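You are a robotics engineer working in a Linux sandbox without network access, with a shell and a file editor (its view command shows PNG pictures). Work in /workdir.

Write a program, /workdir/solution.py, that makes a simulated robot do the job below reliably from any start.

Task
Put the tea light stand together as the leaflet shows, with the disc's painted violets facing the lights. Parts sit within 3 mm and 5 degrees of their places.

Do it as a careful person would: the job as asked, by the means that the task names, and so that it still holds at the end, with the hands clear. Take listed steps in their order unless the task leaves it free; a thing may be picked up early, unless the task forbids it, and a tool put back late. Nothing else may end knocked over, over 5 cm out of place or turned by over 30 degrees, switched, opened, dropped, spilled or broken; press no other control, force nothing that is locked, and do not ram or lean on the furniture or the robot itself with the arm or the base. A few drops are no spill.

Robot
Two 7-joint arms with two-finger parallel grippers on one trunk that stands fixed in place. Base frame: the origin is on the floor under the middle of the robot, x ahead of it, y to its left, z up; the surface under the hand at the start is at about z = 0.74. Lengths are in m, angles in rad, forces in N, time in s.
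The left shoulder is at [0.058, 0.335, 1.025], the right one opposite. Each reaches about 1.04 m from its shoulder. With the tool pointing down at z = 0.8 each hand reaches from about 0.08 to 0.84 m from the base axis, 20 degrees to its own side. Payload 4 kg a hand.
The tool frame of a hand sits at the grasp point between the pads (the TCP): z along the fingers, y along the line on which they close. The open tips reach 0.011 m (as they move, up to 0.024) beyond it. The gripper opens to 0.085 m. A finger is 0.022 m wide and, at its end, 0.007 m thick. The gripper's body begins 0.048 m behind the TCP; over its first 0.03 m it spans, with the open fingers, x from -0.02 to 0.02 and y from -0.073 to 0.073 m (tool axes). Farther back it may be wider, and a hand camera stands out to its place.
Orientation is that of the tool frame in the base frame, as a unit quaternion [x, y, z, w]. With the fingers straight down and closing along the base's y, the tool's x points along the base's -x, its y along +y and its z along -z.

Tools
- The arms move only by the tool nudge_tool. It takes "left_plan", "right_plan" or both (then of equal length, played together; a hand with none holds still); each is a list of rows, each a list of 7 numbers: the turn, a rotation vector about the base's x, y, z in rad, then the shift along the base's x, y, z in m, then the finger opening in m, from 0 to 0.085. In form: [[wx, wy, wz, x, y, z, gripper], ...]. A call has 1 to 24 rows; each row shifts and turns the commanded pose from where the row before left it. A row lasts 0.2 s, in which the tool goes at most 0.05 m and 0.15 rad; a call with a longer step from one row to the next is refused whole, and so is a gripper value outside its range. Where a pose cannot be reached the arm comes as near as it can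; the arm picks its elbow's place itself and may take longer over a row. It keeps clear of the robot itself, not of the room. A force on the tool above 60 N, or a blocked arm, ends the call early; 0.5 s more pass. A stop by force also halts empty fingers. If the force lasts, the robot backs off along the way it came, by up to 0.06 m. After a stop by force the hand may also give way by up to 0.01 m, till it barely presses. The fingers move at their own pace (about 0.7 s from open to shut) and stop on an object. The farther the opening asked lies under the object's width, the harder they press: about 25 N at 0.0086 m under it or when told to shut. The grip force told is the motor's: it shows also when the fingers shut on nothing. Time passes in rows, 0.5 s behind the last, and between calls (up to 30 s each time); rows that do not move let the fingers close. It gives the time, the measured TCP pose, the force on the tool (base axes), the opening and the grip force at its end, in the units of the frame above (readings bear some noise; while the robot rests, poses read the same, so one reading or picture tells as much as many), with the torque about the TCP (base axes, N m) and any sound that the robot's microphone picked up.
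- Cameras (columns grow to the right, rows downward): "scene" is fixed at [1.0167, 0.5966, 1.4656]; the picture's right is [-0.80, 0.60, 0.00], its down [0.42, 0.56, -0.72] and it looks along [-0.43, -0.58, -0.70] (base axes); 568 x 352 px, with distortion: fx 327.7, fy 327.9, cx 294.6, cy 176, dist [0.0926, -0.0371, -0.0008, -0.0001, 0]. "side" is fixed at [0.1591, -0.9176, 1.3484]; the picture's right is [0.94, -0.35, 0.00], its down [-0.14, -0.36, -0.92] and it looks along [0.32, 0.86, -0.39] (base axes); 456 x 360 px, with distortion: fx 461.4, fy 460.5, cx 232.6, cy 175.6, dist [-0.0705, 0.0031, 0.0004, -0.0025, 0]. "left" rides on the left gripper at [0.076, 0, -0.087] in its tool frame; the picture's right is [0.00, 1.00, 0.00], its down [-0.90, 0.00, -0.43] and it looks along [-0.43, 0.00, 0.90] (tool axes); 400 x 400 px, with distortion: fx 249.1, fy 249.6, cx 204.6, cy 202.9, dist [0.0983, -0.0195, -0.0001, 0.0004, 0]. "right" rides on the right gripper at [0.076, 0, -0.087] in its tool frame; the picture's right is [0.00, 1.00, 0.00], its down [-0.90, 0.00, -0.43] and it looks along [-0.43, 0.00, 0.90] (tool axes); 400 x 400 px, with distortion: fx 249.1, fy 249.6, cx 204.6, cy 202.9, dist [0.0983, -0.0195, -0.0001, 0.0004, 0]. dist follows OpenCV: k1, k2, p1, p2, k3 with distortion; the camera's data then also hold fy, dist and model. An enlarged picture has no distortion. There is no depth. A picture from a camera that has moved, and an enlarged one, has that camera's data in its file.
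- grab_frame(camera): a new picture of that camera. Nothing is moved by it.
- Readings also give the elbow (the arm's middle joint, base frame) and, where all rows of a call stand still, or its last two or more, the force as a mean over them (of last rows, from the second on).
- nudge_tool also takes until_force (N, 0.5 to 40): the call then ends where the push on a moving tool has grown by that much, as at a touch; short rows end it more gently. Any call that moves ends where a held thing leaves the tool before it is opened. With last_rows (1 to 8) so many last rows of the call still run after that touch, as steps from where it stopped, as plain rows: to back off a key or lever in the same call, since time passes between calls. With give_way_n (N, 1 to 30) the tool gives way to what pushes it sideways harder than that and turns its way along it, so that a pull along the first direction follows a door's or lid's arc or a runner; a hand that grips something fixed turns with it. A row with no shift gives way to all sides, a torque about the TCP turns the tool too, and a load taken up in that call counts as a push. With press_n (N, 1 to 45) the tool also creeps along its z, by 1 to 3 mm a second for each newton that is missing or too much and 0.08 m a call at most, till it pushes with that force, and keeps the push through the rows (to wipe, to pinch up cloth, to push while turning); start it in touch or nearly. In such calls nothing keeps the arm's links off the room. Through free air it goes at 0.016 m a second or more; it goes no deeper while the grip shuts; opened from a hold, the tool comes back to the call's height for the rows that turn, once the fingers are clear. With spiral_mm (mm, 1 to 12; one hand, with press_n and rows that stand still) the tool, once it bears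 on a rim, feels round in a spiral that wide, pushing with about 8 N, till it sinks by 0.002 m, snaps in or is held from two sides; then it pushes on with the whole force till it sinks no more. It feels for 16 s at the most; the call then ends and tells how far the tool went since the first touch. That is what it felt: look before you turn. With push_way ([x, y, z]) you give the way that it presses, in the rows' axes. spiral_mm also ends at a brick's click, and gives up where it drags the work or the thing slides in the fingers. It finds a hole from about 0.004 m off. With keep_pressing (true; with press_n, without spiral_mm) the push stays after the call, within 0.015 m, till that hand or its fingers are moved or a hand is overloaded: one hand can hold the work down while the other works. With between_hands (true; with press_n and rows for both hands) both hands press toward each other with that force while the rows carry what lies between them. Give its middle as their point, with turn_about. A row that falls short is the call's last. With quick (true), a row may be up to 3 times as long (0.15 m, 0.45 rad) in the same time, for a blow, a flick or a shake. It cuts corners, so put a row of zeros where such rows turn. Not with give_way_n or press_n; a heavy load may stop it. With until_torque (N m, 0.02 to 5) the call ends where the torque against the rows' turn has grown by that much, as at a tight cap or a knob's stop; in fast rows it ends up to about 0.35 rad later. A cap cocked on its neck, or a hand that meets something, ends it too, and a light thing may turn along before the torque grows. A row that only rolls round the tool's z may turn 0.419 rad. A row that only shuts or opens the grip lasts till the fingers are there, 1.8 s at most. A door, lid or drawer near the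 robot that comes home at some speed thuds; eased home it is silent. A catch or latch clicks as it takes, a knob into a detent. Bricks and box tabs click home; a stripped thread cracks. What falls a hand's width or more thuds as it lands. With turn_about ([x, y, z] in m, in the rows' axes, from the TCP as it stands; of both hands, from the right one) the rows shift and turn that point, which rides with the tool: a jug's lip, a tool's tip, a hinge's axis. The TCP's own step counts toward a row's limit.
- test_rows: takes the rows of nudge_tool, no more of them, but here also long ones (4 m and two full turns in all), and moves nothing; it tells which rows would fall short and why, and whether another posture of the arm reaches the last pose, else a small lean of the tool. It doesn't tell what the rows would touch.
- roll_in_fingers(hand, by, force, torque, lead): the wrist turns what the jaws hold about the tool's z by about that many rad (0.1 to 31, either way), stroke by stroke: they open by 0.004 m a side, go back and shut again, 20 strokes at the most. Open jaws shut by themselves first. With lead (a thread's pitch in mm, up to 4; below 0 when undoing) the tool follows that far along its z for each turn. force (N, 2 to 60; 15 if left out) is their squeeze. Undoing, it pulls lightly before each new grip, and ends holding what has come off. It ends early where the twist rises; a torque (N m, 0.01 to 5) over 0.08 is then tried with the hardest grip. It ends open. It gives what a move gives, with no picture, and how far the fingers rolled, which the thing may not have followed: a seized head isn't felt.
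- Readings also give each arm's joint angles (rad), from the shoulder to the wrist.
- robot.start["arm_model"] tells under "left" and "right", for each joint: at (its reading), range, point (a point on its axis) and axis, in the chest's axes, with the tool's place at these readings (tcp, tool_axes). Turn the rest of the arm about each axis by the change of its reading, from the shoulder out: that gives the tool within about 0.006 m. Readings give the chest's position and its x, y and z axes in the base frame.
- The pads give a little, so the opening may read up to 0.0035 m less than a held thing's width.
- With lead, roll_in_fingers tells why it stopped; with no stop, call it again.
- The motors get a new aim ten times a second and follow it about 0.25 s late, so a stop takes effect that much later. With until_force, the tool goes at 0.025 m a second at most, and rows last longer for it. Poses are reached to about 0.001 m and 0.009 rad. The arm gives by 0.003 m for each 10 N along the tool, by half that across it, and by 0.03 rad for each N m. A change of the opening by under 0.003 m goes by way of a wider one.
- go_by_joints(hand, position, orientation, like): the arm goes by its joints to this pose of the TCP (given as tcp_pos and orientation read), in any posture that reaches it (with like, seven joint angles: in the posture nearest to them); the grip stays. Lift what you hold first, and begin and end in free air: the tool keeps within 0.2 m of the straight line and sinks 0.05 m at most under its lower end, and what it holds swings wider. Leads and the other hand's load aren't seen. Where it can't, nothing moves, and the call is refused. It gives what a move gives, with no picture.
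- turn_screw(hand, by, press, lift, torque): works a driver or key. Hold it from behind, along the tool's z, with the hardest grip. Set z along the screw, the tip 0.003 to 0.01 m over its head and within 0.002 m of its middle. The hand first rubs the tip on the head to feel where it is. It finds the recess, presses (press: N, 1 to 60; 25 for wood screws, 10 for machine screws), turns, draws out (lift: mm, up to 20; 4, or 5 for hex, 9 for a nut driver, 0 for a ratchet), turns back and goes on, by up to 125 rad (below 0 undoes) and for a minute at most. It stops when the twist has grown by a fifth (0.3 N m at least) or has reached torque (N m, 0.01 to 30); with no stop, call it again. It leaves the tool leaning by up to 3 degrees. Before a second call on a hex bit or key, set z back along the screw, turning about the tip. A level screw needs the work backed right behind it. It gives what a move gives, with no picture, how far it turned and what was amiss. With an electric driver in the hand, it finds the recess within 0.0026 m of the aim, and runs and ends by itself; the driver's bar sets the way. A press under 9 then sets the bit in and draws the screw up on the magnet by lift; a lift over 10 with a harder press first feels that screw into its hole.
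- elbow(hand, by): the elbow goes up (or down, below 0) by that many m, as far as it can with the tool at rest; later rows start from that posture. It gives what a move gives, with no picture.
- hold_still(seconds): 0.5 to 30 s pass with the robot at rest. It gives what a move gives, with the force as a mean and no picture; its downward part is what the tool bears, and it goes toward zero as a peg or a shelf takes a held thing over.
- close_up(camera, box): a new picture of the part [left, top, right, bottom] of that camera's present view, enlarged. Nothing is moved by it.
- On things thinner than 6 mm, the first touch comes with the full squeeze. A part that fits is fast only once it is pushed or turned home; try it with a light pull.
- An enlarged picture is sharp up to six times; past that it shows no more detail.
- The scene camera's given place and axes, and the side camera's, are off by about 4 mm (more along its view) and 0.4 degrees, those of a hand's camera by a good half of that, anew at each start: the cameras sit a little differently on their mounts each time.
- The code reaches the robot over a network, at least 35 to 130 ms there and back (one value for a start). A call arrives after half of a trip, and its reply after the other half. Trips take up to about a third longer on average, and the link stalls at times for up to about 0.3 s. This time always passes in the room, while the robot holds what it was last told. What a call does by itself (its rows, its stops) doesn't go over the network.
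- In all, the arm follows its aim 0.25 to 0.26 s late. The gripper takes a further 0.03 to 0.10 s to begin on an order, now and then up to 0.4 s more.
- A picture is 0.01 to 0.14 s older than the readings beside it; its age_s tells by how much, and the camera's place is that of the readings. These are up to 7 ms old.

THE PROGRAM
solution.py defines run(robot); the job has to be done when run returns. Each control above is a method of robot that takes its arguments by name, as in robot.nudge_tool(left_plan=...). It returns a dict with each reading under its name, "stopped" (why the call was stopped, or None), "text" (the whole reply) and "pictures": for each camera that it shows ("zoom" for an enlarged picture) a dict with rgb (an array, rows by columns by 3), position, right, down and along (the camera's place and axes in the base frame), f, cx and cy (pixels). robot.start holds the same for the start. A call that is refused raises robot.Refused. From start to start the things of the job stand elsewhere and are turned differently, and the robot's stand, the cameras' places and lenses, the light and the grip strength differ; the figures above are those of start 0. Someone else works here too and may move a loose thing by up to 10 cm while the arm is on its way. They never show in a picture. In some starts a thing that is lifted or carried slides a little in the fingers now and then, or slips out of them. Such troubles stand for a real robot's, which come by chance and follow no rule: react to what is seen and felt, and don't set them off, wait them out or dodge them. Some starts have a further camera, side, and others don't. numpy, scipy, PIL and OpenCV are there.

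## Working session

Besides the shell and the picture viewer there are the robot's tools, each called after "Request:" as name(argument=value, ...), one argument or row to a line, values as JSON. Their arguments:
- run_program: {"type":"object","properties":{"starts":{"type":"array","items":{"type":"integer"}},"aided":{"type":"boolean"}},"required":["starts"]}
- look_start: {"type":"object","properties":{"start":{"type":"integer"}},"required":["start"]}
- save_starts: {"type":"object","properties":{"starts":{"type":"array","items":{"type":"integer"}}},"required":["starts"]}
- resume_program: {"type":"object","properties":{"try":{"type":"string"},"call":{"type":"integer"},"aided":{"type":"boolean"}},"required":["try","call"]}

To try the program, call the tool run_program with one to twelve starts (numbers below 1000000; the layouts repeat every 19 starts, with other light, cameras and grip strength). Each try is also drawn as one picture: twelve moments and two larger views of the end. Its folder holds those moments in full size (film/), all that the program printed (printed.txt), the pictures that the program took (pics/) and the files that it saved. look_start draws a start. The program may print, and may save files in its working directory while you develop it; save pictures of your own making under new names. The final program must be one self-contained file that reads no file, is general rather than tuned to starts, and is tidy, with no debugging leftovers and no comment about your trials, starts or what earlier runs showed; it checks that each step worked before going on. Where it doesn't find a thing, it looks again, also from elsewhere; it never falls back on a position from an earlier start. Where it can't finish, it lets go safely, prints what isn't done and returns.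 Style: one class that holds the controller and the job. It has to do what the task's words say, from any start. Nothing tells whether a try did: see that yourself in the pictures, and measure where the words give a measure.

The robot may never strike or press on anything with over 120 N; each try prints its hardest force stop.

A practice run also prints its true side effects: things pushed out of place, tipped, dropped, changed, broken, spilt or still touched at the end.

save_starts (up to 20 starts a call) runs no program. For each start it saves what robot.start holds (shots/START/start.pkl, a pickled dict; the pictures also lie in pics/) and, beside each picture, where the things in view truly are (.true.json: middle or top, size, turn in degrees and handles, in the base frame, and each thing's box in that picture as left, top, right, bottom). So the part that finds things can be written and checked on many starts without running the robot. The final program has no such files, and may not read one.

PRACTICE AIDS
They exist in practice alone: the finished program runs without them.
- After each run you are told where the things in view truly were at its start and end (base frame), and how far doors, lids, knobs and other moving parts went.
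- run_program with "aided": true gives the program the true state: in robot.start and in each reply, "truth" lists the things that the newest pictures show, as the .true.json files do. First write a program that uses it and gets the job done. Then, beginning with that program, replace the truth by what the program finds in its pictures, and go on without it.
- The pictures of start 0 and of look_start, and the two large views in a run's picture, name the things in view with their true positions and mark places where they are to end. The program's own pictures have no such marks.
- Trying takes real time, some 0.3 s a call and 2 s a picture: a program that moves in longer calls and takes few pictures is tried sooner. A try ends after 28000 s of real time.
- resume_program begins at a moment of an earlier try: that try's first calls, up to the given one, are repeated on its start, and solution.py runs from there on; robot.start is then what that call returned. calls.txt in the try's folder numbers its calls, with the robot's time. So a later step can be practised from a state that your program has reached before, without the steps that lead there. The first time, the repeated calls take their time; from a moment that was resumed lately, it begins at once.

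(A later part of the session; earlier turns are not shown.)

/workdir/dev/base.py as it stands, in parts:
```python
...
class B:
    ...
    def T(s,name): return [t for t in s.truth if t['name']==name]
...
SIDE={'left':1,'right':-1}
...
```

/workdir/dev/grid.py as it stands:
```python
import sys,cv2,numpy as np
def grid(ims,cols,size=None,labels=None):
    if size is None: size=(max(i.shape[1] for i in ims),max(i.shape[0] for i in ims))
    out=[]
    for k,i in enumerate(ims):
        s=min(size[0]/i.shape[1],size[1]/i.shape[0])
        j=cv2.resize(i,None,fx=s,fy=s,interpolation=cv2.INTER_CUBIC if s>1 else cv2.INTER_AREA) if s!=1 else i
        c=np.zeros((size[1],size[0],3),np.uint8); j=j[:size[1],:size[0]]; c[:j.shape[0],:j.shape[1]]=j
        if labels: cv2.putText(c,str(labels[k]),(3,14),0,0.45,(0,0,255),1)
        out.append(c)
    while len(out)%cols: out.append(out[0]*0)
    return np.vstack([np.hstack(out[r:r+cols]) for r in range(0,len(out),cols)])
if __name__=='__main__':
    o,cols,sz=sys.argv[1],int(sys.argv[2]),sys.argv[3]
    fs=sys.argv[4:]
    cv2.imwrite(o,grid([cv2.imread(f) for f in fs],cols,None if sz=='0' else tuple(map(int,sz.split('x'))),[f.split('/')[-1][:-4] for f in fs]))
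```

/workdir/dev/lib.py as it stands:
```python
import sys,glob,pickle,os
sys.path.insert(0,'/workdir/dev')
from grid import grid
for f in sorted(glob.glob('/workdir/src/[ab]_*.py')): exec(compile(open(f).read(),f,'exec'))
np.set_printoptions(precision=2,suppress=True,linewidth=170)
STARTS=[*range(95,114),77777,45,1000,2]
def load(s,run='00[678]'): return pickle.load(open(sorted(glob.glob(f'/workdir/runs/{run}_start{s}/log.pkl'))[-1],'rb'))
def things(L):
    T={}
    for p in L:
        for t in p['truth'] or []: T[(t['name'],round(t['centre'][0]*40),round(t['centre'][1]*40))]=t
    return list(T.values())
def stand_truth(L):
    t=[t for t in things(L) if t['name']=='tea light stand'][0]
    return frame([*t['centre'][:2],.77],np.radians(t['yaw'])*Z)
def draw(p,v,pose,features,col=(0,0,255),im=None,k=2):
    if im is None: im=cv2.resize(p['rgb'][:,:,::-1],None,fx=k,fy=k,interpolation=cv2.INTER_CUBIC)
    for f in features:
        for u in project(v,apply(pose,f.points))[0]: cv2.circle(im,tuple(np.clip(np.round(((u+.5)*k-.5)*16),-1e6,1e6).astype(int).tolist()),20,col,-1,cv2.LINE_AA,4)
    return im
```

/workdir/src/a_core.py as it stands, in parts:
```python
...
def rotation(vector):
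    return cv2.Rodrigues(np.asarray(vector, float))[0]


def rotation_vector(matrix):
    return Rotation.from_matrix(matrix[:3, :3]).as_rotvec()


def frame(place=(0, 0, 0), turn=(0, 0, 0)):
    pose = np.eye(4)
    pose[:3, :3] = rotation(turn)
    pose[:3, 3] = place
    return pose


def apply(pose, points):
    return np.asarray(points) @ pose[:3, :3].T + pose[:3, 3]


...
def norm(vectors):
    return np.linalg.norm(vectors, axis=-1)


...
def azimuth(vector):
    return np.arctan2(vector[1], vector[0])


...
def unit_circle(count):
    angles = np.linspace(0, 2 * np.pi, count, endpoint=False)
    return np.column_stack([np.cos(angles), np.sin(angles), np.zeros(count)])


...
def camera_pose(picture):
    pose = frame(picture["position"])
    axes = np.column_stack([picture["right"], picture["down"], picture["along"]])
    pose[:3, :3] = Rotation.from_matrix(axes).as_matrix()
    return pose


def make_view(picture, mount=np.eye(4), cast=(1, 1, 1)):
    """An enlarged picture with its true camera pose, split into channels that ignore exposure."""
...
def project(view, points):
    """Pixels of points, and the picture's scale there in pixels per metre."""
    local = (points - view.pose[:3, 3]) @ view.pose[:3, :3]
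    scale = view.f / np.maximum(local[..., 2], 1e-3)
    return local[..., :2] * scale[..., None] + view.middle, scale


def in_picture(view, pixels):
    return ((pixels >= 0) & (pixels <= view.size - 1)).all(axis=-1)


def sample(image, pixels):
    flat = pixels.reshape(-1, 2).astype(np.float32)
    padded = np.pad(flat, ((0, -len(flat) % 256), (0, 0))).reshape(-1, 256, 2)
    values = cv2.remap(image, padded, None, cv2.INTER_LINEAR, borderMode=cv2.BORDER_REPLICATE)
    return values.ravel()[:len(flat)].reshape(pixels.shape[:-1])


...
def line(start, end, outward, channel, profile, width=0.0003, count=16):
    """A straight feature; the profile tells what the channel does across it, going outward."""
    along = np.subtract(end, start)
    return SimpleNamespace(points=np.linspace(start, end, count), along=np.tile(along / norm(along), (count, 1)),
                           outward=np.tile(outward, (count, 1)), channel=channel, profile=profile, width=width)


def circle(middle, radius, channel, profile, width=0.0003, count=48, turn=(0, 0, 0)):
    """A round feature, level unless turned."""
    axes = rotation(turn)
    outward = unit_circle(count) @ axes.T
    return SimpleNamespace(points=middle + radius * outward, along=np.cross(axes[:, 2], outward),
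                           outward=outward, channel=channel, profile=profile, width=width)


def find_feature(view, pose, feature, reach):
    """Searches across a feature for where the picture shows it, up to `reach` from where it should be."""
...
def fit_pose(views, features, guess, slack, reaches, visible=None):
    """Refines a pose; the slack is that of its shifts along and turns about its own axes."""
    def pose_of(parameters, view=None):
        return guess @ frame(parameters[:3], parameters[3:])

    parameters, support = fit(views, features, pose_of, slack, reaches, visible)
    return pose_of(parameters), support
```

```bash
cd /workdir; cat > src/b_parts.py <<'E'


# ---------------------------------------------------------------- the parts

# Stand: origin in the middle of its top, x along the slot, y from the recesses toward the slot.
STAND_HALF = np.array([0.1, 0.06, 0.015])
RECESSES = [np.array([side * 0.056, -0.02, 0.0]) for side in (-1, 1)]
SLOT = np.array([0.0, 0.04, 0.0])
RINGS = [circle(recess - 0.007 * Z, 0.0206, "grey", "ridge", 0.0008) for recess in RECESSES]
BORES = [circle(recess - 0.001 * Z, 0.0269, "grey", "rise") for recess in RECESSES]
SLOT_LINE = [line(SLOT - [0.04, 0, 0.0006], SLOT + [0.04, 0, -0.0006], Y, "grey", "groove", 0.0012, 40)]

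# Lights and chimneys: origin in the middle of the upper rim, z up the axis.
LIGHT = SimpleNamespace(name="tea light", radius=0.019, height=0.016,
                        outline=[circle(0 * Z, 0.0187, "wax", "fall", 0.0004, 72)])
CHIMNEY = SimpleNamespace(name="chimney", radius=0.026, height=0.065,
                          outline=[circle(0 * Z, 0.025, "grey", "groove", 0.0008, 72)])

# Disc: origin in its middle, z toward the half flower, the violets facing -y.
DISC = SimpleNamespace(name="disc", radius=0.06,
                       outline=[circle(0 * Z, 0.06, "grey", "rise", count=120, turn=np.pi / 2 * X)])
HOLDER_HALF = np.array([0.065, 0.035, 0.016])

# Edges of the open finger pads, in the tool frame.
PADS = [line(np.multiply(start, mirror), np.multiply(end, mirror), outward * mirror, "grey", profile, 0.0002)
        for mirror in ([1, 1, 1], [1, -1, 1])
        for start, end, outward, profile in [
            ([-0.011, 0.0427, -0.025], [-0.011, 0.0427, 0.004], -Y, "rise"),
            ([-0.006, 0.0424, 0.0102], [0.006, 0.0424, 0.0102], -Y, "rise"),
            ([0.011, 0.0493, -0.025], [0.011, 0.0493, -0.002], Y, "fall"),
            ([0.011, 0.0442, -0.025], [0.011, 0.0442, 0.004], -Y, "fall"),
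            ([0.011, 0.0448, -0.0267], [0.011, 0.0482, -0.0267], -Z, "fall"),
            ([-0.011, 0.043, -0.0267], [-0.011, 0.047, -0.0267], -Z, "rise"),
            ([0.011, 0.043, 0.0072], [0.011, 0.047, 0.0072], Z, "rise")]]


def fit_mount(views):
    """How the camera sits on its mount, from pictures of the open fingers."""
    def tool_of(parameters, view):
        return view.pose @ inverse(CAMERA @ frame(parameters[:3], parameters[3:]))

    parameters, support = fit(views, PADS, tool_of, [0.002] * 3 + [0.003] * 3,
                              [0.006, 0.004, 0.002, 0.001, 0.0005, 0.0005])
    return frame(parameters[:3], parameters[3:]), support.min()


# ---------------------------------------------------------------- searching the table

CELL = 0.002
CELLS = np.stack(np.meshgrid(np.arange(0.2, 1.02, CELL), np.arange(-0.6, 0.66, CELL), indexing="ij"), axis=-1)


def colour_cast(pictures, table):
    """The colour in which a camera shows the grey table."""
    colours = []
    for picture in pictures:
        view = make_view(picture)
        spots = np.array([[x, y, table] for x in np.arange(0.34, 0.7, 0.01) for y in np.arange(-0.4, 0.5, 0.01)])
        pixels = project(view, spots)[0]
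        columns, rows = pixels[in_picture(view, pixels)].astype(int).T
        colours.append(picture["rgb"][rows, columns] + 1.0)
    colours = np.vstack(colours)
    colours /= colours.mean(axis=1, keepdims=True)
    blueness = colours[:, 2] - colours[:, 0]
    return np.median(colours[blueness >= np.percentile(blueness, 35)], axis=0)


def plan_view(view, image, height):
    """An image of a view laid onto a level plane, with the mask of the cells that it covers."""
    pixels = project(view, np.dstack([CELLS, np.full(CELLS.shape[:2], height)]))[0]
    return sample(image, pixels), in_picture(view, pixels).astype(np.float32)


def mosaic(views, image_of, height):
    layers = [plan_view(view, image_of(view).astype(np.float32), height) for view in views]
    return sum(image * mask for image, mask in layers) / np.maximum(sum(mask for _, mask in layers), 1)


def kernel_cells(reach):
    steps = CELL * np.arange(-round(reach / CELL), round(reach / CELL) + 1)
    return np.stack(np.meshgrid(steps, steps, indexing="ij"), axis=-1)


def average_over(image, mask):
    return cv2.filter2D(image, -1, (mask / mask.sum()).astype(np.float32), borderType=cv2.BORDER_CONSTANT)


def ring_average(image, inner, outer):
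    radius = norm(kernel_cells(outer))
    return average_over(image, (radius >= inner) & (radius <= outer))


def peaks(score, count, apart, least):
    """The cells of the highest separate peaks."""
    score, found = score.copy(), []
    while len(found) < count and score.max() > least:
        found.append(np.unravel_index(score.argmax(), score.shape))
        score[norm(CELLS - CELLS[found[-1]]) < apart] = least
    return found


def dark_lines(view, point, width):
    """How much darker than both its sides each pixel is, for lines up to a width near a point."""
    size = int(np.clip(width * project(view, point)[1], 3, 60)) | 1
    element = cv2.getStructuringElement(cv2.MORPH_ELLIPSE, (size, size))
    return cv2.morphologyEx(cv2.GaussianBlur(view.grey, (0, 0), 0.6), cv2.MORPH_BLACKHAT, element)


def is_wood(view):
    return (view.wood > 0.25) & (view.lilac < 0.02)


def fit_stand(views, guess, reach, features=RINGS + BORES + SLOT_LINE, visible=None):
    reaches = [r for r in (0.008, 0.005, 0.003, 0.002, 0.001, 0.001) if r <= reach]
    return fit_pose(views, features, guess, [0.01, 0.01, reach / 4, 1e-5, 1e-5, 0.1], reaches, visible)


def find_stand(views, table):
    """The stand is the wooden top with two dark rings at the right distance and a slot beside them."""
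    top = table + 2 * STAND_HALF[2]
    wood = mosaic(views, is_wood, top)
    dark = mosaic(views, lambda view: np.minimum(dark_lines(view, ground_point(view, top), 0.018), 0.5), top)
    score = (ring_average(dark, 0.02, 0.027) - ring_average(dark, 0.03, 0.037)) * ring_average(wood, 0.03, 0.037) ** 2
    holes = [np.append(CELLS[cell], top) for cell in peaks(score, 8, 0.03, 0.04)]
    best, best_support = None, 0.45
    for first in holes:
        for second in holes:
            if abs(norm(second - first) - norm(RECESSES[1] - RECESSES[0])) < 0.01:
                guess = frame((first + second) / 2, azimuth(second - first) * Z) @ frame(-RECESSES[0][1] * Y)
                near = views_of(views, guess[:3, 3], -0.03)
                pose, _ = fit_stand(near, guess, 0.005)
                support = min(support_of(near, features, pose) for features in (BORES[:1], BORES[1:], SLOT_LINE))
                if support > best_support:
                    best, best_support = pose, support
    return best


def support_of(views, features, pose, reach=0.0015):
    """The share of an outline that the views show where a pose puts it."""
    hits = [find_feature(view, pose, feature, reach) for view in views for feature in features]
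    return sum((hit.seen & hit.found).sum() for hit in hits) / max(sum(hit.seen.sum() for hit in hits), 20)


def ground_point(view, height):
    """Where the middle of a picture meets a level plane."""
    ray = view.pose[:3, :3] @ np.append((view.size / 2 - view.middle) / view.f, 1)
    return view.pose[:3, 3] + ray * (height - view.pose[2, 3]) / min(ray[2], -0.1)


def views_of(views, point, margin=0.0):
    """The views that have a point in the picture, with a margin around it."""
    def shows(view):
        pixel, scale = project(view, point)
        return scale < 1e5 and (pixel > margin * scale).all() and (pixel < view.size - margin * scale).all()

    return [view for view in views if shows(view)]


def rim_response(view, kind, point):
    if kind is LIGHT:
        return view.wax
    return np.minimum(dark_lines(view, point, 0.005), 0.3)


def spot_rounds(views, kind, table):
    """Places that may be the upper rim of a light or a chimney, the likeliest first."""
    height = table + kind.height + 0.005
    scores = []
    for view in views:
        image, mask = plan_view(view, rim_response(view, kind, ground_point(view, height)), height)
        inside, outside = ((0, 0.016), (0.022, 0.028)) if kind is LIGHT else ((0.021, 0.029), (0.032, 0.04))
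        if kind is LIGHT:
            score = ring_average(image, *inside) - ring_average(image, *outside)
            score -= 2 * np.sqrt(np.maximum(ring_average(image ** 2, 0, 0.012) - ring_average(image, 0, 0.012) ** 2, 0))
        else:
            score = ring_average(image, *inside) - 0.7 * (ring_average(image, *outside) + ring_average(image, 0, 0.016))
        scores.append(score * (ring_average(mask, 0, kind.radius) > 0.8))
    least = 0.15 if kind is LIGHT else 0.008
    return [np.append(CELLS[cell], height) for cell in peaks(np.max(scores, axis=0), 8, 0.025, least)]


def search_round(views, kind, spot, span, rise):
    """The best of a grid of places and leans of a light or chimney around a spot."""
    leans = [0 * Z] + [lean * way for lean in (0.15, 0.3, 0.45) for way in unit_circle(round(lean * 40))]
    steps = np.arange(-span, span + 1e-6, 0.0025)
    places = spot + np.array([[x, y, z] for x in steps for y in steps for z in np.arange(-rise, rise + 1e-6, 0.004)])
    rims = np.array([unit_circle(20) @ rotation(lean).T for lean in leans], np.float32)
    total = np.zeros((len(places), len(leans)))
    for view in views:
        image = cv2.GaussianBlur(rim_response(view, kind, spot), (0, 0), 0.0012 * project(view, spot)[1])
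        for radius, sign in ((0.0165, 1), (0.021, -1)) if kind is LIGHT else ((0.025, 1),):
            shape = project(view, spot + radius * rims)[0] - project(view, spot)[0]
            middles, scales = project(view, places)
            scales = np.float32(scales / project(view, spot)[1])
            total += sign * sample(image, np.float32(middles)[:, None, None]
                                   + scales[:, None, None, None] * np.float32(shape)).mean(axis=-1)
    place, lean = np.unravel_index(total.argmax(), total.shape)
    return frame(places[place], leans[lean])


def fit_round(views, kind, guess, slack=(0.01, 0.01, 0.01, 0.2, 0.2), reach=0.003, visible=None):
    reaches = [r for r in (0.008, 0.005, 0.003, 0.002, 0.0012, 0.0012) if r <= reach]
    return fit_pose(views, kind.outline, guess, [*slack, 1e-5], reaches, visible)
E
cat > dev/t8.py <<'E'
from lib import *
import time
for s in STARTS:
    L=load(s); t0=time.process_time()
    mount={};cast={};ms=[]
    for h in SIDE:
        mount[h],sup=fit_mount([make_view(p) for p in L if p['tag']=='finger' and p['cam']==h][:2]); ms.append(sup)
        cast[h]=colour_cast([p for p in L if p['tag']=='survey' and p['cam']==h],.74)
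    mv=lambda p:make_view(p,mount[p['cam']],cast[p['cam']])
    V=[mv(p) for p in L if p['tag']=='survey']
    st=find_stand(V,.74); d=inverse(stand_truth(L))@st
    print(s,np.array(ms),'stand',d[:3,3]*1e3,np.degrees(rotation_vector(d)[2]).round(1),end=' ')
    for kind,name in((LIGHT,'tea light'),(CHIMNEY,'glass chimney')):
        S=spot_rounds(V,kind,.74); T=[np.array(t['centre']) for t in things(L) if t['name']==name]
        print(name,len(S),[(int(np.argmin(norm((S-t)[:,:2]))),int(1e3*norm((S-t)[:,:2]).min())) for t in T],end=' ')
    print(round(time.process_time()-t0,1))
    pickle.dump((mount,cast),open(f'/workdir/dev/cal{s}.pkl','wb'))
E
cd dev; python3 t8.py
```

```text
95 [0.88 0.9 ] stand [-1.3  -0.41 -0.24] 0.4 tea light 8 [(0, 2), (3, 6)] glass chimney 8 [(0, 1), (1, 2)] 2.2
96 [0.96 0.96] stand [-0.7  -0.75 -0.14] -0.5 tea light 8 [(4, 5), (3, 2)] glass chimney 8 [(1, 1), (0, 0)] 2.1
97 [0.93 0.96] stand [-0.62 -1.8   0.27] -0.2 tea light 8 [(5, 8), (3, 0)] glass chimney 8 [(1, 6), (0, 2)] 2.0
98 [0.97 0.96] stand [-1.77 -0.96 -0.04] -0.4 tea light 8 [(1, 4), (2, 2)] glass chimney 8 [(1, 3), (0, 4)] 2.0
99 [0.96 0.96] stand [-1.1   1.51  0.68] 0.2 tea light 8 [(3, 6), (4, 4)] glass chimney 8 [(0, 1), (1, 4)] 2.1
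100 [0.92 0.96] stand [-1.53  0.53 -0.1 ] 0.1 tea light 8 [(3, 0), (4, 5)] glass chimney 8 [(1, 3), (0, 2)] 2.1
101 [0.93 0.96] stand [ 1.49 -0.04  0.43] 0.3 tea light 8 [(3, 4), (4, 0)] glass chimney 8 [(0, 3), (1, 4)] 2.2
102 [0.96 0.9 ] stand [0.88 0.4  0.18] -0.2 tea light 7 [(2, 2), (1, 1)] glass chimney 8 [(1, 8), (0, 8)] 2.2
103 [0.89 0.96] stand [ 1.33 -0.25  0.43] -0.0 tea light 8 [(4, 1), (2, 1)] glass chimney 8 [(0, 3), (1, 2)] 2.1
104 [0.96 0.96] stand [-1.   -1.65  0.14] 0.6 tea light 7 [(2, 4), (3, 0)] glass chimney 8 [(1, 3), (0, 3)] 2.2
105 [0.95 0.96] stand [-1.1  -1.9   0.09] 0.5 tea light 8 [(2, 3), (3, 2)] glass chimney 8 [(0, 1), (1, 10)] 2.2
106 [0.96 0.96] stand [-0.88 -1.18  0.23] -0.4 tea light 7 [(1, 4), (3, 0)] glass chimney 8 [(0, 3), (1, 4)] 2.1
107 [0.96 0.96] stand [-1.27  0.3  -0.26] 0.4 tea light 8 [(4, 1), (3, 0)] glass chimney 8 [(1, 5), (0, 3)] 2.1
108 [0.93 0.96] stand [ 0.81 -0.85  0.31] 0.4 tea light 8 [(4, 286), (4, 1)] glass chimney 8 [(0, 2), (1, 2)] 2.2
109 [0.91 0.96] stand [0.19 0.15 0.36] -0.1 tea light 8 [(4, 1), (3, 5)] glass chimney 8 [(1, 0), (0, 4)] 2.3
110 [0.94 0.96] stand [0.17 0.25 0.48] 0.3 tea light 8 [(3, 0), (4, 1)] glass chimney 8 [(0, 4), (1, 3)] 2.1
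111 [0.96 0.9 ] stand [-0.04 -0.24  1.16] 0.1 tea light 8 [(2, 0), (3, 1)] glass chimney 8 [(0, 2), (1, 1)] 2.1
112 [0.96 0.98] stand [0.21 0.44 0.77] -0.4 tea light 8 [(3, 1), (5, 2)] glass chimney 8 [(0, 4), (1, 2)] 2.1
113 [0.96 0.94] stand [0.92 0.05 0.01] -0.2 tea light 7 [(4, 3), (3, 2)] glass chimney 8 [(0, 4), (1, 3)] 2.1
77777 [0.96 0.91] stand [-1.23  1.64  0.38] 0.4 tea light 8 [(0, 3), (5, 3)] glass chimney 8 [(1, 1), (0, 8)] 2.1
45 [0.96 0.96] stand [-1.1  -0.11 -0.3 ] -0.1 tea light 8 [(2, 2), (1, 2)] glass chimney 8 [(1, 10), (0, 6)] 2.1
1000 [0.96 0.96] stand [-0.63 -0.59 -0.22] 0.3 tea light 8 [(4, 1), (3, 0)] glass chimney 8 [(0, 5), (1, 3)] 2.1
2 [0.92 0.95] stand [-2.49 -0.49  0.6 ] -0.3 tea light 8 [(4, 8), (3, 2)] glass chimney 8 [(1, 9), (0, 2)] 2.1
```

```bash
cd /workdir/dev; cat >> lib.py <<'E'
def prep(s):
    L=load(s); mount,cast=pickle.load(open(f'/workdir/dev/cal{s}.pkl','rb'))
    for p in L: p['v']=make_view(p,mount[p['cam']],cast[p['cam']])
    return L,[p['v'] for p in L if p['tag']=='survey']
def tiltdeg(T): return round(float(np.degrees(np.arccos(min(1,T[2,2])))),1)
E
cat > t9.py <<'E'
from lib import *
import time
R={}
for s in STARTS:
    L,V=prep(s)
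    for kind,name in((LIGHT,'tea light'),(CHIMNEY,'glass chimney')):
        S=spot_rounds(V,kind,.74); T=[t for t in things(L) if t['name']==name]
        for c in S:
            t=min(T,key=lambda t:norm((c-t['centre'])[:2])); true=norm((c-t['centre'])[:2])<.02
            W=views_of(V,c,.01); t0=time.process_time()
            if not W: continue
            g=search_round(W,kind,c,.01,.008); P,sup=fit_round(W,kind,g)
            pts=apply(P,np.vstack([unit_circle(12)*r for r in(.008,.012,.015)]))
            li=np.array([sample(v.lilac,project(v,pts)[0]) for v in W]); gr=np.array([sample(v.grey,project(v,pts)[0]) for v in W])
            row=[s,*c[:2]*1e3,len(W),sup.mean(),P[2,3]*1e3,np.median(li)*100,gr.std(1).mean()*100,time.process_time()-t0]
            if true:
                off=.005 if kind is LIGHT else .0325
                row+=[*(apply(P,-off*Z)-t['centre'])*1e3,tiltdeg(P)-t['tilt']]
                C=[p for p in L if p['tag']==name and 'part' in p and norm(np.array(p['part']['centre'])-t['centre'])<.01]
                W=[p['v'] for p in C]; bias=(camera_pose(C[0])@inverse(CAMERA))[:3,3]-C[0]['tcp']
                g=search_round(W,kind,c,.01,.008); P,sup=fit_round(W,kind,g)
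                row+=[*(apply(P,-off*Z)-t['centre']-bias)*1e3,tiltdeg(P)-t['tilt'],sup.min(),sup.mean()]
            R.setdefault((name,true),[]).append(row)
for k,v in R.items():
    v=np.array(v); print(k,len(v)); print(np.percentile(v[:,3:],[0,10,50,90,100],axis=0))
    if not k[1]: print(v[np.argsort(-v[:,4])[:5]])
E
python3 t9.py
```

```text
('tea light', np.True_) 45
[[  2.     0.55 760.02   2.62   0.54   0.03  -6.35  -2.79  -2.33 -12.    -3.38  -1.72   4.27  -0.2    0.94   0.97]
 [  2.     0.68 761.68   5.57   0.95   0.03  -2.35  -0.96   4.4    0.32  -2.59  -0.45   5.89   0.78   0.99   1.  ]
 [  2.     0.96 763.19   6.92   1.45   0.03  -0.07  -0.04   6.36   2.     0.07   0.07   6.64   2.2    1.     1.  ]
 [  3.6    1.   771.79   7.12   1.9    0.04   1.15   1.53   9.99   3.64   0.57   0.57   7.54   2.8    1.     1.  ]
 [  4.     1.   780.93   7.21   4.01   0.05   2.13   4.03  19.6    9.     0.99   2.64   8.04   3.5    1.     1.  ]]
('tea light', np.False_) 132
[[  1.     0.   735.89  -0.85   0.26   0.01]
 [  1.     0.   752.31  -0.32   0.5    0.01]
 [  1.     0.04 757.1   -0.06   0.83   0.02]
 [  1.     0.24 769.     0.4   29.78   0.02]
 [  2.     0.39 776.42  17.17  62.06   0.03]]
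[[ 108.    212.   -214.      1.      0.39  770.19   -0.09    1.01    0.02]
 [ 113.    214.   -534.      1.      0.37  747.59   -0.06    5.73    0.01]
 [  98.    762.    130.      2.      0.36  735.89    6.29   32.87    0.03]
 [ 113.    774.    148.      2.      0.36  740.25    6.64   32.11    0.03]
 [ 103.    214.   -516.      1.      0.35  749.6    -0.05    2.97    0.02]]
('glass chimney', np.True_) 46
[[  1.     0.25 797.21  -4.87   1.79   0.01  -6.42  -3.4   -8.64  -0.2   -0.78  -2.03  -0.6   -0.2    0.46   0.64]
 [  1.5    0.49 801.65  -4.02   2.36   0.02  -1.58  -1.38  -3.25   0.8   -0.68  -0.76   0.03   1.05   0.68   0.74]
 [  2.     0.74 806.65  -0.15   4.54   0.02  -0.11   0.15   0.92   1.4    0.05   0.62   0.71   2.1    0.76   0.8 ]
 [  2.     0.82 814.19  -0.02   5.66   0.03   3.16   1.47   6.11   7.3    0.63   1.23   1.31   2.5    0.82   0.83]
 [  4.     0.88 820.27   0.09  11.63   0.04   9.13   6.18  10.33  19.3    1.18   1.59   1.58   4.6    0.83   0.84]]
('glass chimney', np.False_) 138
[[  1.     0.01 776.03  -5.9    0.39   0.01]
 [  1.     0.1  787.28  -5.6    0.86   0.01]
 [  2.     0.21 801.04  -4.77   8.56   0.02]
 [  4.     0.51 815.54  -0.36  23.01   0.04]
 [  6.     0.99 821.8    0.13  50.53   0.06]]
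[[ 113.    534.    200.      1.      0.99  781.45   -4.75    7.29    0.01]
 [ 112.    560.     -6.      4.      0.89  783.72   -4.27    5.99    0.04]
 [   2.    472.    224.      1.      0.81  781.68   -4.54   12.08    0.01]
 [1000.    542.     52.      4.      0.79  780.29   -4.35    6.88    0.04]
 [  97.    470.    218.      1.      0.69  784.76   -4.35    8.88    0.01]]
```

```bash
cd /workdir/dev; sed -i 's/radius=0.019, height=0.016/radius=0.019, height=0.022/' ../src/b_parts.py; cat > t10.py <<'E'
from lib import *
ims=[]
for s in STARTS[:7]:
    L,V=prep(s)
    for kind,name in((LIGHT,'tea light'),(CHIMNEY,'glass chimney')):
        C=[p for p in L if p['tag']==name and p['part']['tilt']==0][:2]
        if not C: continue
        t=C[0]['part']; W=[p['v'] for p in C]; bias=(camera_pose(C[0])@inverse(CAMERA))[:3,3]-C[0]['tcp']
        g=frame(t['centre']+bias+kind.height/2*Z)
        P,sup=fit_round(W,kind,g)
        print(s,name[:3],(P[:3,3]-g[:3,3])*1e3,'axis',P[:2,2]*57,'cam',[(v.pose[:2,3]-P[:2,3])*100 for v in W],end=' ')
        for v in W:
            Q,_=fit_round([v],kind,g); print(Q[:2,2]*57,(Q[:3,3]-g[:3,3])*1e3,end=' ')
        print()
        if s==96: ims+=[draw(p,p['v'],P,kind.outline)[200:700,150:650] for p in C]
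cv2.imwrite('a.png',grid(ims,4,(400,400)))
E
python3 t10.py
```

```text
95 tea [-0.05 -0.5   0.37] axis [-2.4  -0.25] cam [array([-4.9 ,  5.62]), array([5.72, 4.72])] [-3.04  0.69] [ 0.03 -0.68 -0.11] [-2.23 -0.84] [-0.02 -0.43  0.49] 
95 gla [-0.12 -0.62  0.78] axis [-0.15 -2.29] cam [array([-4.49,  5.78]), array([5.72, 4.47])] [-0.98  1.15] [ 0.96 -1.53 -2.9 ] [0.55 0.52] [-1.04 -0.86 -1.72] 
96 tea [ 0.1  -0.38  0.98] axis [-2.49  1.31] cam [array([-3.38, -6.77]), array([ 6.55, -3.02])] [-1.87  1.33] [ 0.29 -0.46  0.44] [-1.7   0.79] [-0.25 -0.04 -0.04] 
96 gla [-0.66 -0.1   0.97] axis [ 0.05 -2.45] cam [array([-5.22,  5.4 ]), array([5.77, 5.3 ])] [-1.23  0.74] [ 0.58 -0.96 -2.81] [ 0.84 -0.72] [-1.44 -0.49 -1.2 ] 
97 tea [-0.27  0.62 -0.78] axis [-1.64  0.55] cam [array([-2.5 ,  6.82]), array([6.75, 2.16])] [-2.92 -1.61] [-0.49  1.24  0.96] [-1.83 -0.65] [-0.    0.54  0.22] 
97 gla [-0.71 -0.42  0.2 ] axis [ 0.09 -1.92] cam [array([-5.73,  4.6 ]), array([4.72, 5.5 ])] [-1.18  0.96] [ 0.46 -0.85 -3.17] [0.21 0.53] [-1.31 -0.88 -1.76] 
98 tea [ 0.13 -0.02  0.64] axis [-2.17 -0.23] cam [array([-1.23,  7.44]), array([7.43, 1.33])] [-2.19 -0.75] [0.26 0.21 0.81] [-0.87 -0.27] [-0.25 -0.25 -0.26] 
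98 gla [-0.24 -0.37  0.8 ] axis [ 0.12 -2.29] cam [array([-5.51,  4.96]), array([4.93, 5.63])] [-1.91  0.82] [ 1.04 -1.11 -3.28] [-0.01  0.66] [-1.06 -0.74 -1.39] 
99 tea [-0.18  0.13  0.8 ] axis [-2.35 -1.45] cam [array([-3.42,  6.61]), array([7.03, 3.26])] [-2.25 -0.55] [ 0.   -0.1  -0.14] [-1.32 -0.37] [-0.73 -0.11 -0.93] 
99 gla [-0.26 -0.31  0.52] axis [-0.05 -2.37] cam [array([-5.77,  5.09]), array([5.2 , 5.48])] [-1.31  0.98] [ 1.02 -0.99 -3.09] [-0.37  0.74] [-1.27 -0.56 -1.89] 
100 tea [ 0.09 -0.04  0.2 ] axis [-2.17 -1.33] cam [array([-3.29,  6.73]), array([6.91, 3.23])] [-2.47 -1.66] [ 0.09 -0.07  0.19] [-0.92  0.04] [-0.43 -0.24 -1.54] 
100 gla [-0.75 -0.46  0.8 ] axis [-0.09 -2.26] cam [array([-4.88,  5.84]), array([5.77, 5.16])] [-1.49  1.11] [ 0.49 -1.34 -3.3 ] [-0.27 -0.13] [-1.29 -0.6  -0.44] 
101 tea [ 0.1  -0.21 -0.05] axis [-2.05 -0.87] cam [array([-3.29,  7.12]), array([7.16, 3.08])] [-1.72 -1.15] [ 0.22 -0.09 -0.23] [-1.48  0.02] [-0.22 -0.47 -0.92] 
101 gla [-0.13 -0.74  0.7 ] axis [-0.45 -2.03] cam [array([-4.57,  6.69]), array([6.81, 4.36])] [-0.41  1.  ] [ 0.94 -1.5  -2.42] [ 0.85 -0.06] [-1.15 -1.16 -1.92] 
```

View /workdir/dev/a.png

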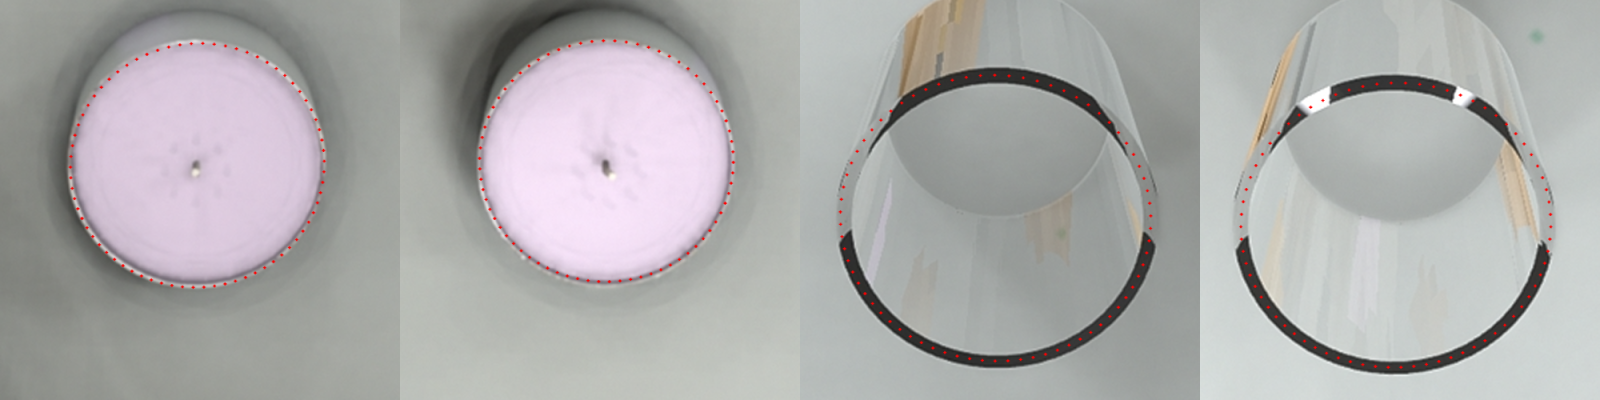

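```bash
cd /workdir/dev; cat > t10.py <<'E'
from lib import *
D=[]
for s in STARTS:
    L,V=prep(s)
    for kind,name in((LIGHT,'tea light'),(CHIMNEY,'glass chimney')):
        C=[p for p in L if p['tag']==name and 'part' in p and p['part']['tilt']==0]
        for i in range(0,len(C),2):
            t=C[i]['part']; bias=(camera_pose(C[i])@inverse(CAMERA))[:3,3]-C[i]['tcp']
            D.append((kind,[p['v'] for p in C[i:i+2]],frame(t['centre']+bias+kind.height/2*Z)))
            for v in D[-1][1]: v.w1=6*np.clip(v.lilac,0,.09); v.w2=6*np.clip(v.lilac,0,.09)+.1*v.grey; v.w3=12*np.clip(v.lilac,0,.035)
def ev(kind,tag):
    R=[]
    for k,W,g in D:
        if k is kind:
            P,sup=fit_round(W,kind,g); Q,_=fit_round(W[:1],kind,g)
            R.append([(P[2,3]-g[2,3])*1e3,tiltdeg(P),(Q[2,3]-P[2,3])*1e3,tiltdeg(Q),sup.min()])
    print(tag,np.mean(R,0),np.std(R,0),np.min(R,0)[-1].round(2))
for r in(.0246,.0247,.0248):
  for w in (.0008,.0012):
    CHIMNEY.outline=[circle(0*Z,r,'grey','groove',w,72)]; ev(CHIMNEY,(r,w))
for ch in('w1','w2','w3'):
  for r in(.0183,.0185,.0187,.0189):
    LIGHT.outline=[circle(0*Z,r,ch,'fall',.0004,72)]; ev(LIGHT,(ch,r))
E
python3 t10.py
```

```text
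(0.0246, 0.0008) [ 1.56  0.57 -0.93  1.17  0.81] [0.4  0.5  0.58 0.49 0.05] 0.68
(0.0246, 0.0012) [1.62 0.54 0.14 0.25 0.85] [0.41 0.49 0.43 0.14 0.07] 0.68
(0.0247, 0.0008) [ 1.38  0.59 -1.52  1.17  0.8 ] [0.39 0.55 0.59 0.5  0.05] 0.68
(0.0247, 0.0012) [ 1.45  0.59 -0.46  0.25  0.84] [0.43 0.5  0.44 0.13 0.06] 0.71
(0.0248, 0.0008) [ 1.18  1.1  -2.1   1.17  0.79] [0.38 0.63 0.59 0.51 0.06] 0.58
(0.0248, 0.0012) [ 1.28  1.09 -1.05  0.25  0.83] [0.45 0.6  0.47 0.13 0.06] 0.71
('w1', 0.0183) [1.24 2.93 2.36 0.53 0.98] [0.63 0.8  0.64 0.33 0.04] 0.82
('w1', 0.0185) [0.82 0.72 0.3  0.51 1.  ] [0.7  0.58 0.69 0.32 0.  ] 1.0
('w1', 0.0187) [ 0.46  1.75 -1.82  0.49  1.  ] [0.85 0.64 0.82 0.33 0.  ] 0.99
('w1', 0.0189) [-0.08  3.49 -3.76  0.49  0.9 ] [1.06 0.74 1.01 0.32 0.06] 0.81
('w2', 0.0183) [1.32 3.02 2.75 0.82 0.96] [0.63 0.82 0.67 0.49 0.06] 0.78
('w2', 0.0185) [0.87 0.97 0.73 0.82 1.  ] [0.68 0.57 0.68 0.48 0.  ] 1.0
('w2', 0.0187) [ 0.54  1.77 -1.41  0.83  1.  ] [0.85 0.62 0.79 0.48 0.  ] 1.0
('w2', 0.0189) [ 0.06  3.56 -3.4   0.82  0.93] [1.06 0.79 0.97 0.48 0.06] 0.79
('w3', 0.0183) [2.   4.94 4.49 0.89 0.79] [0.67 1.19 0.84 0.51 0.08] 0.62
('w3', 0.0185) [1.38 2.98 2.66 0.88 0.96] [0.61 0.9  0.71 0.5  0.07] 0.76
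('w3', 0.0187) [0.92 1.04 0.68 0.87 1.  ] [0.73 0.61 0.73 0.49 0.01] 0.94
('w3', 0.0189) [ 0.58  1.71 -1.42  0.86  1.  ] [0.94 0.66 0.83 0.48 0.01] 0.97
```

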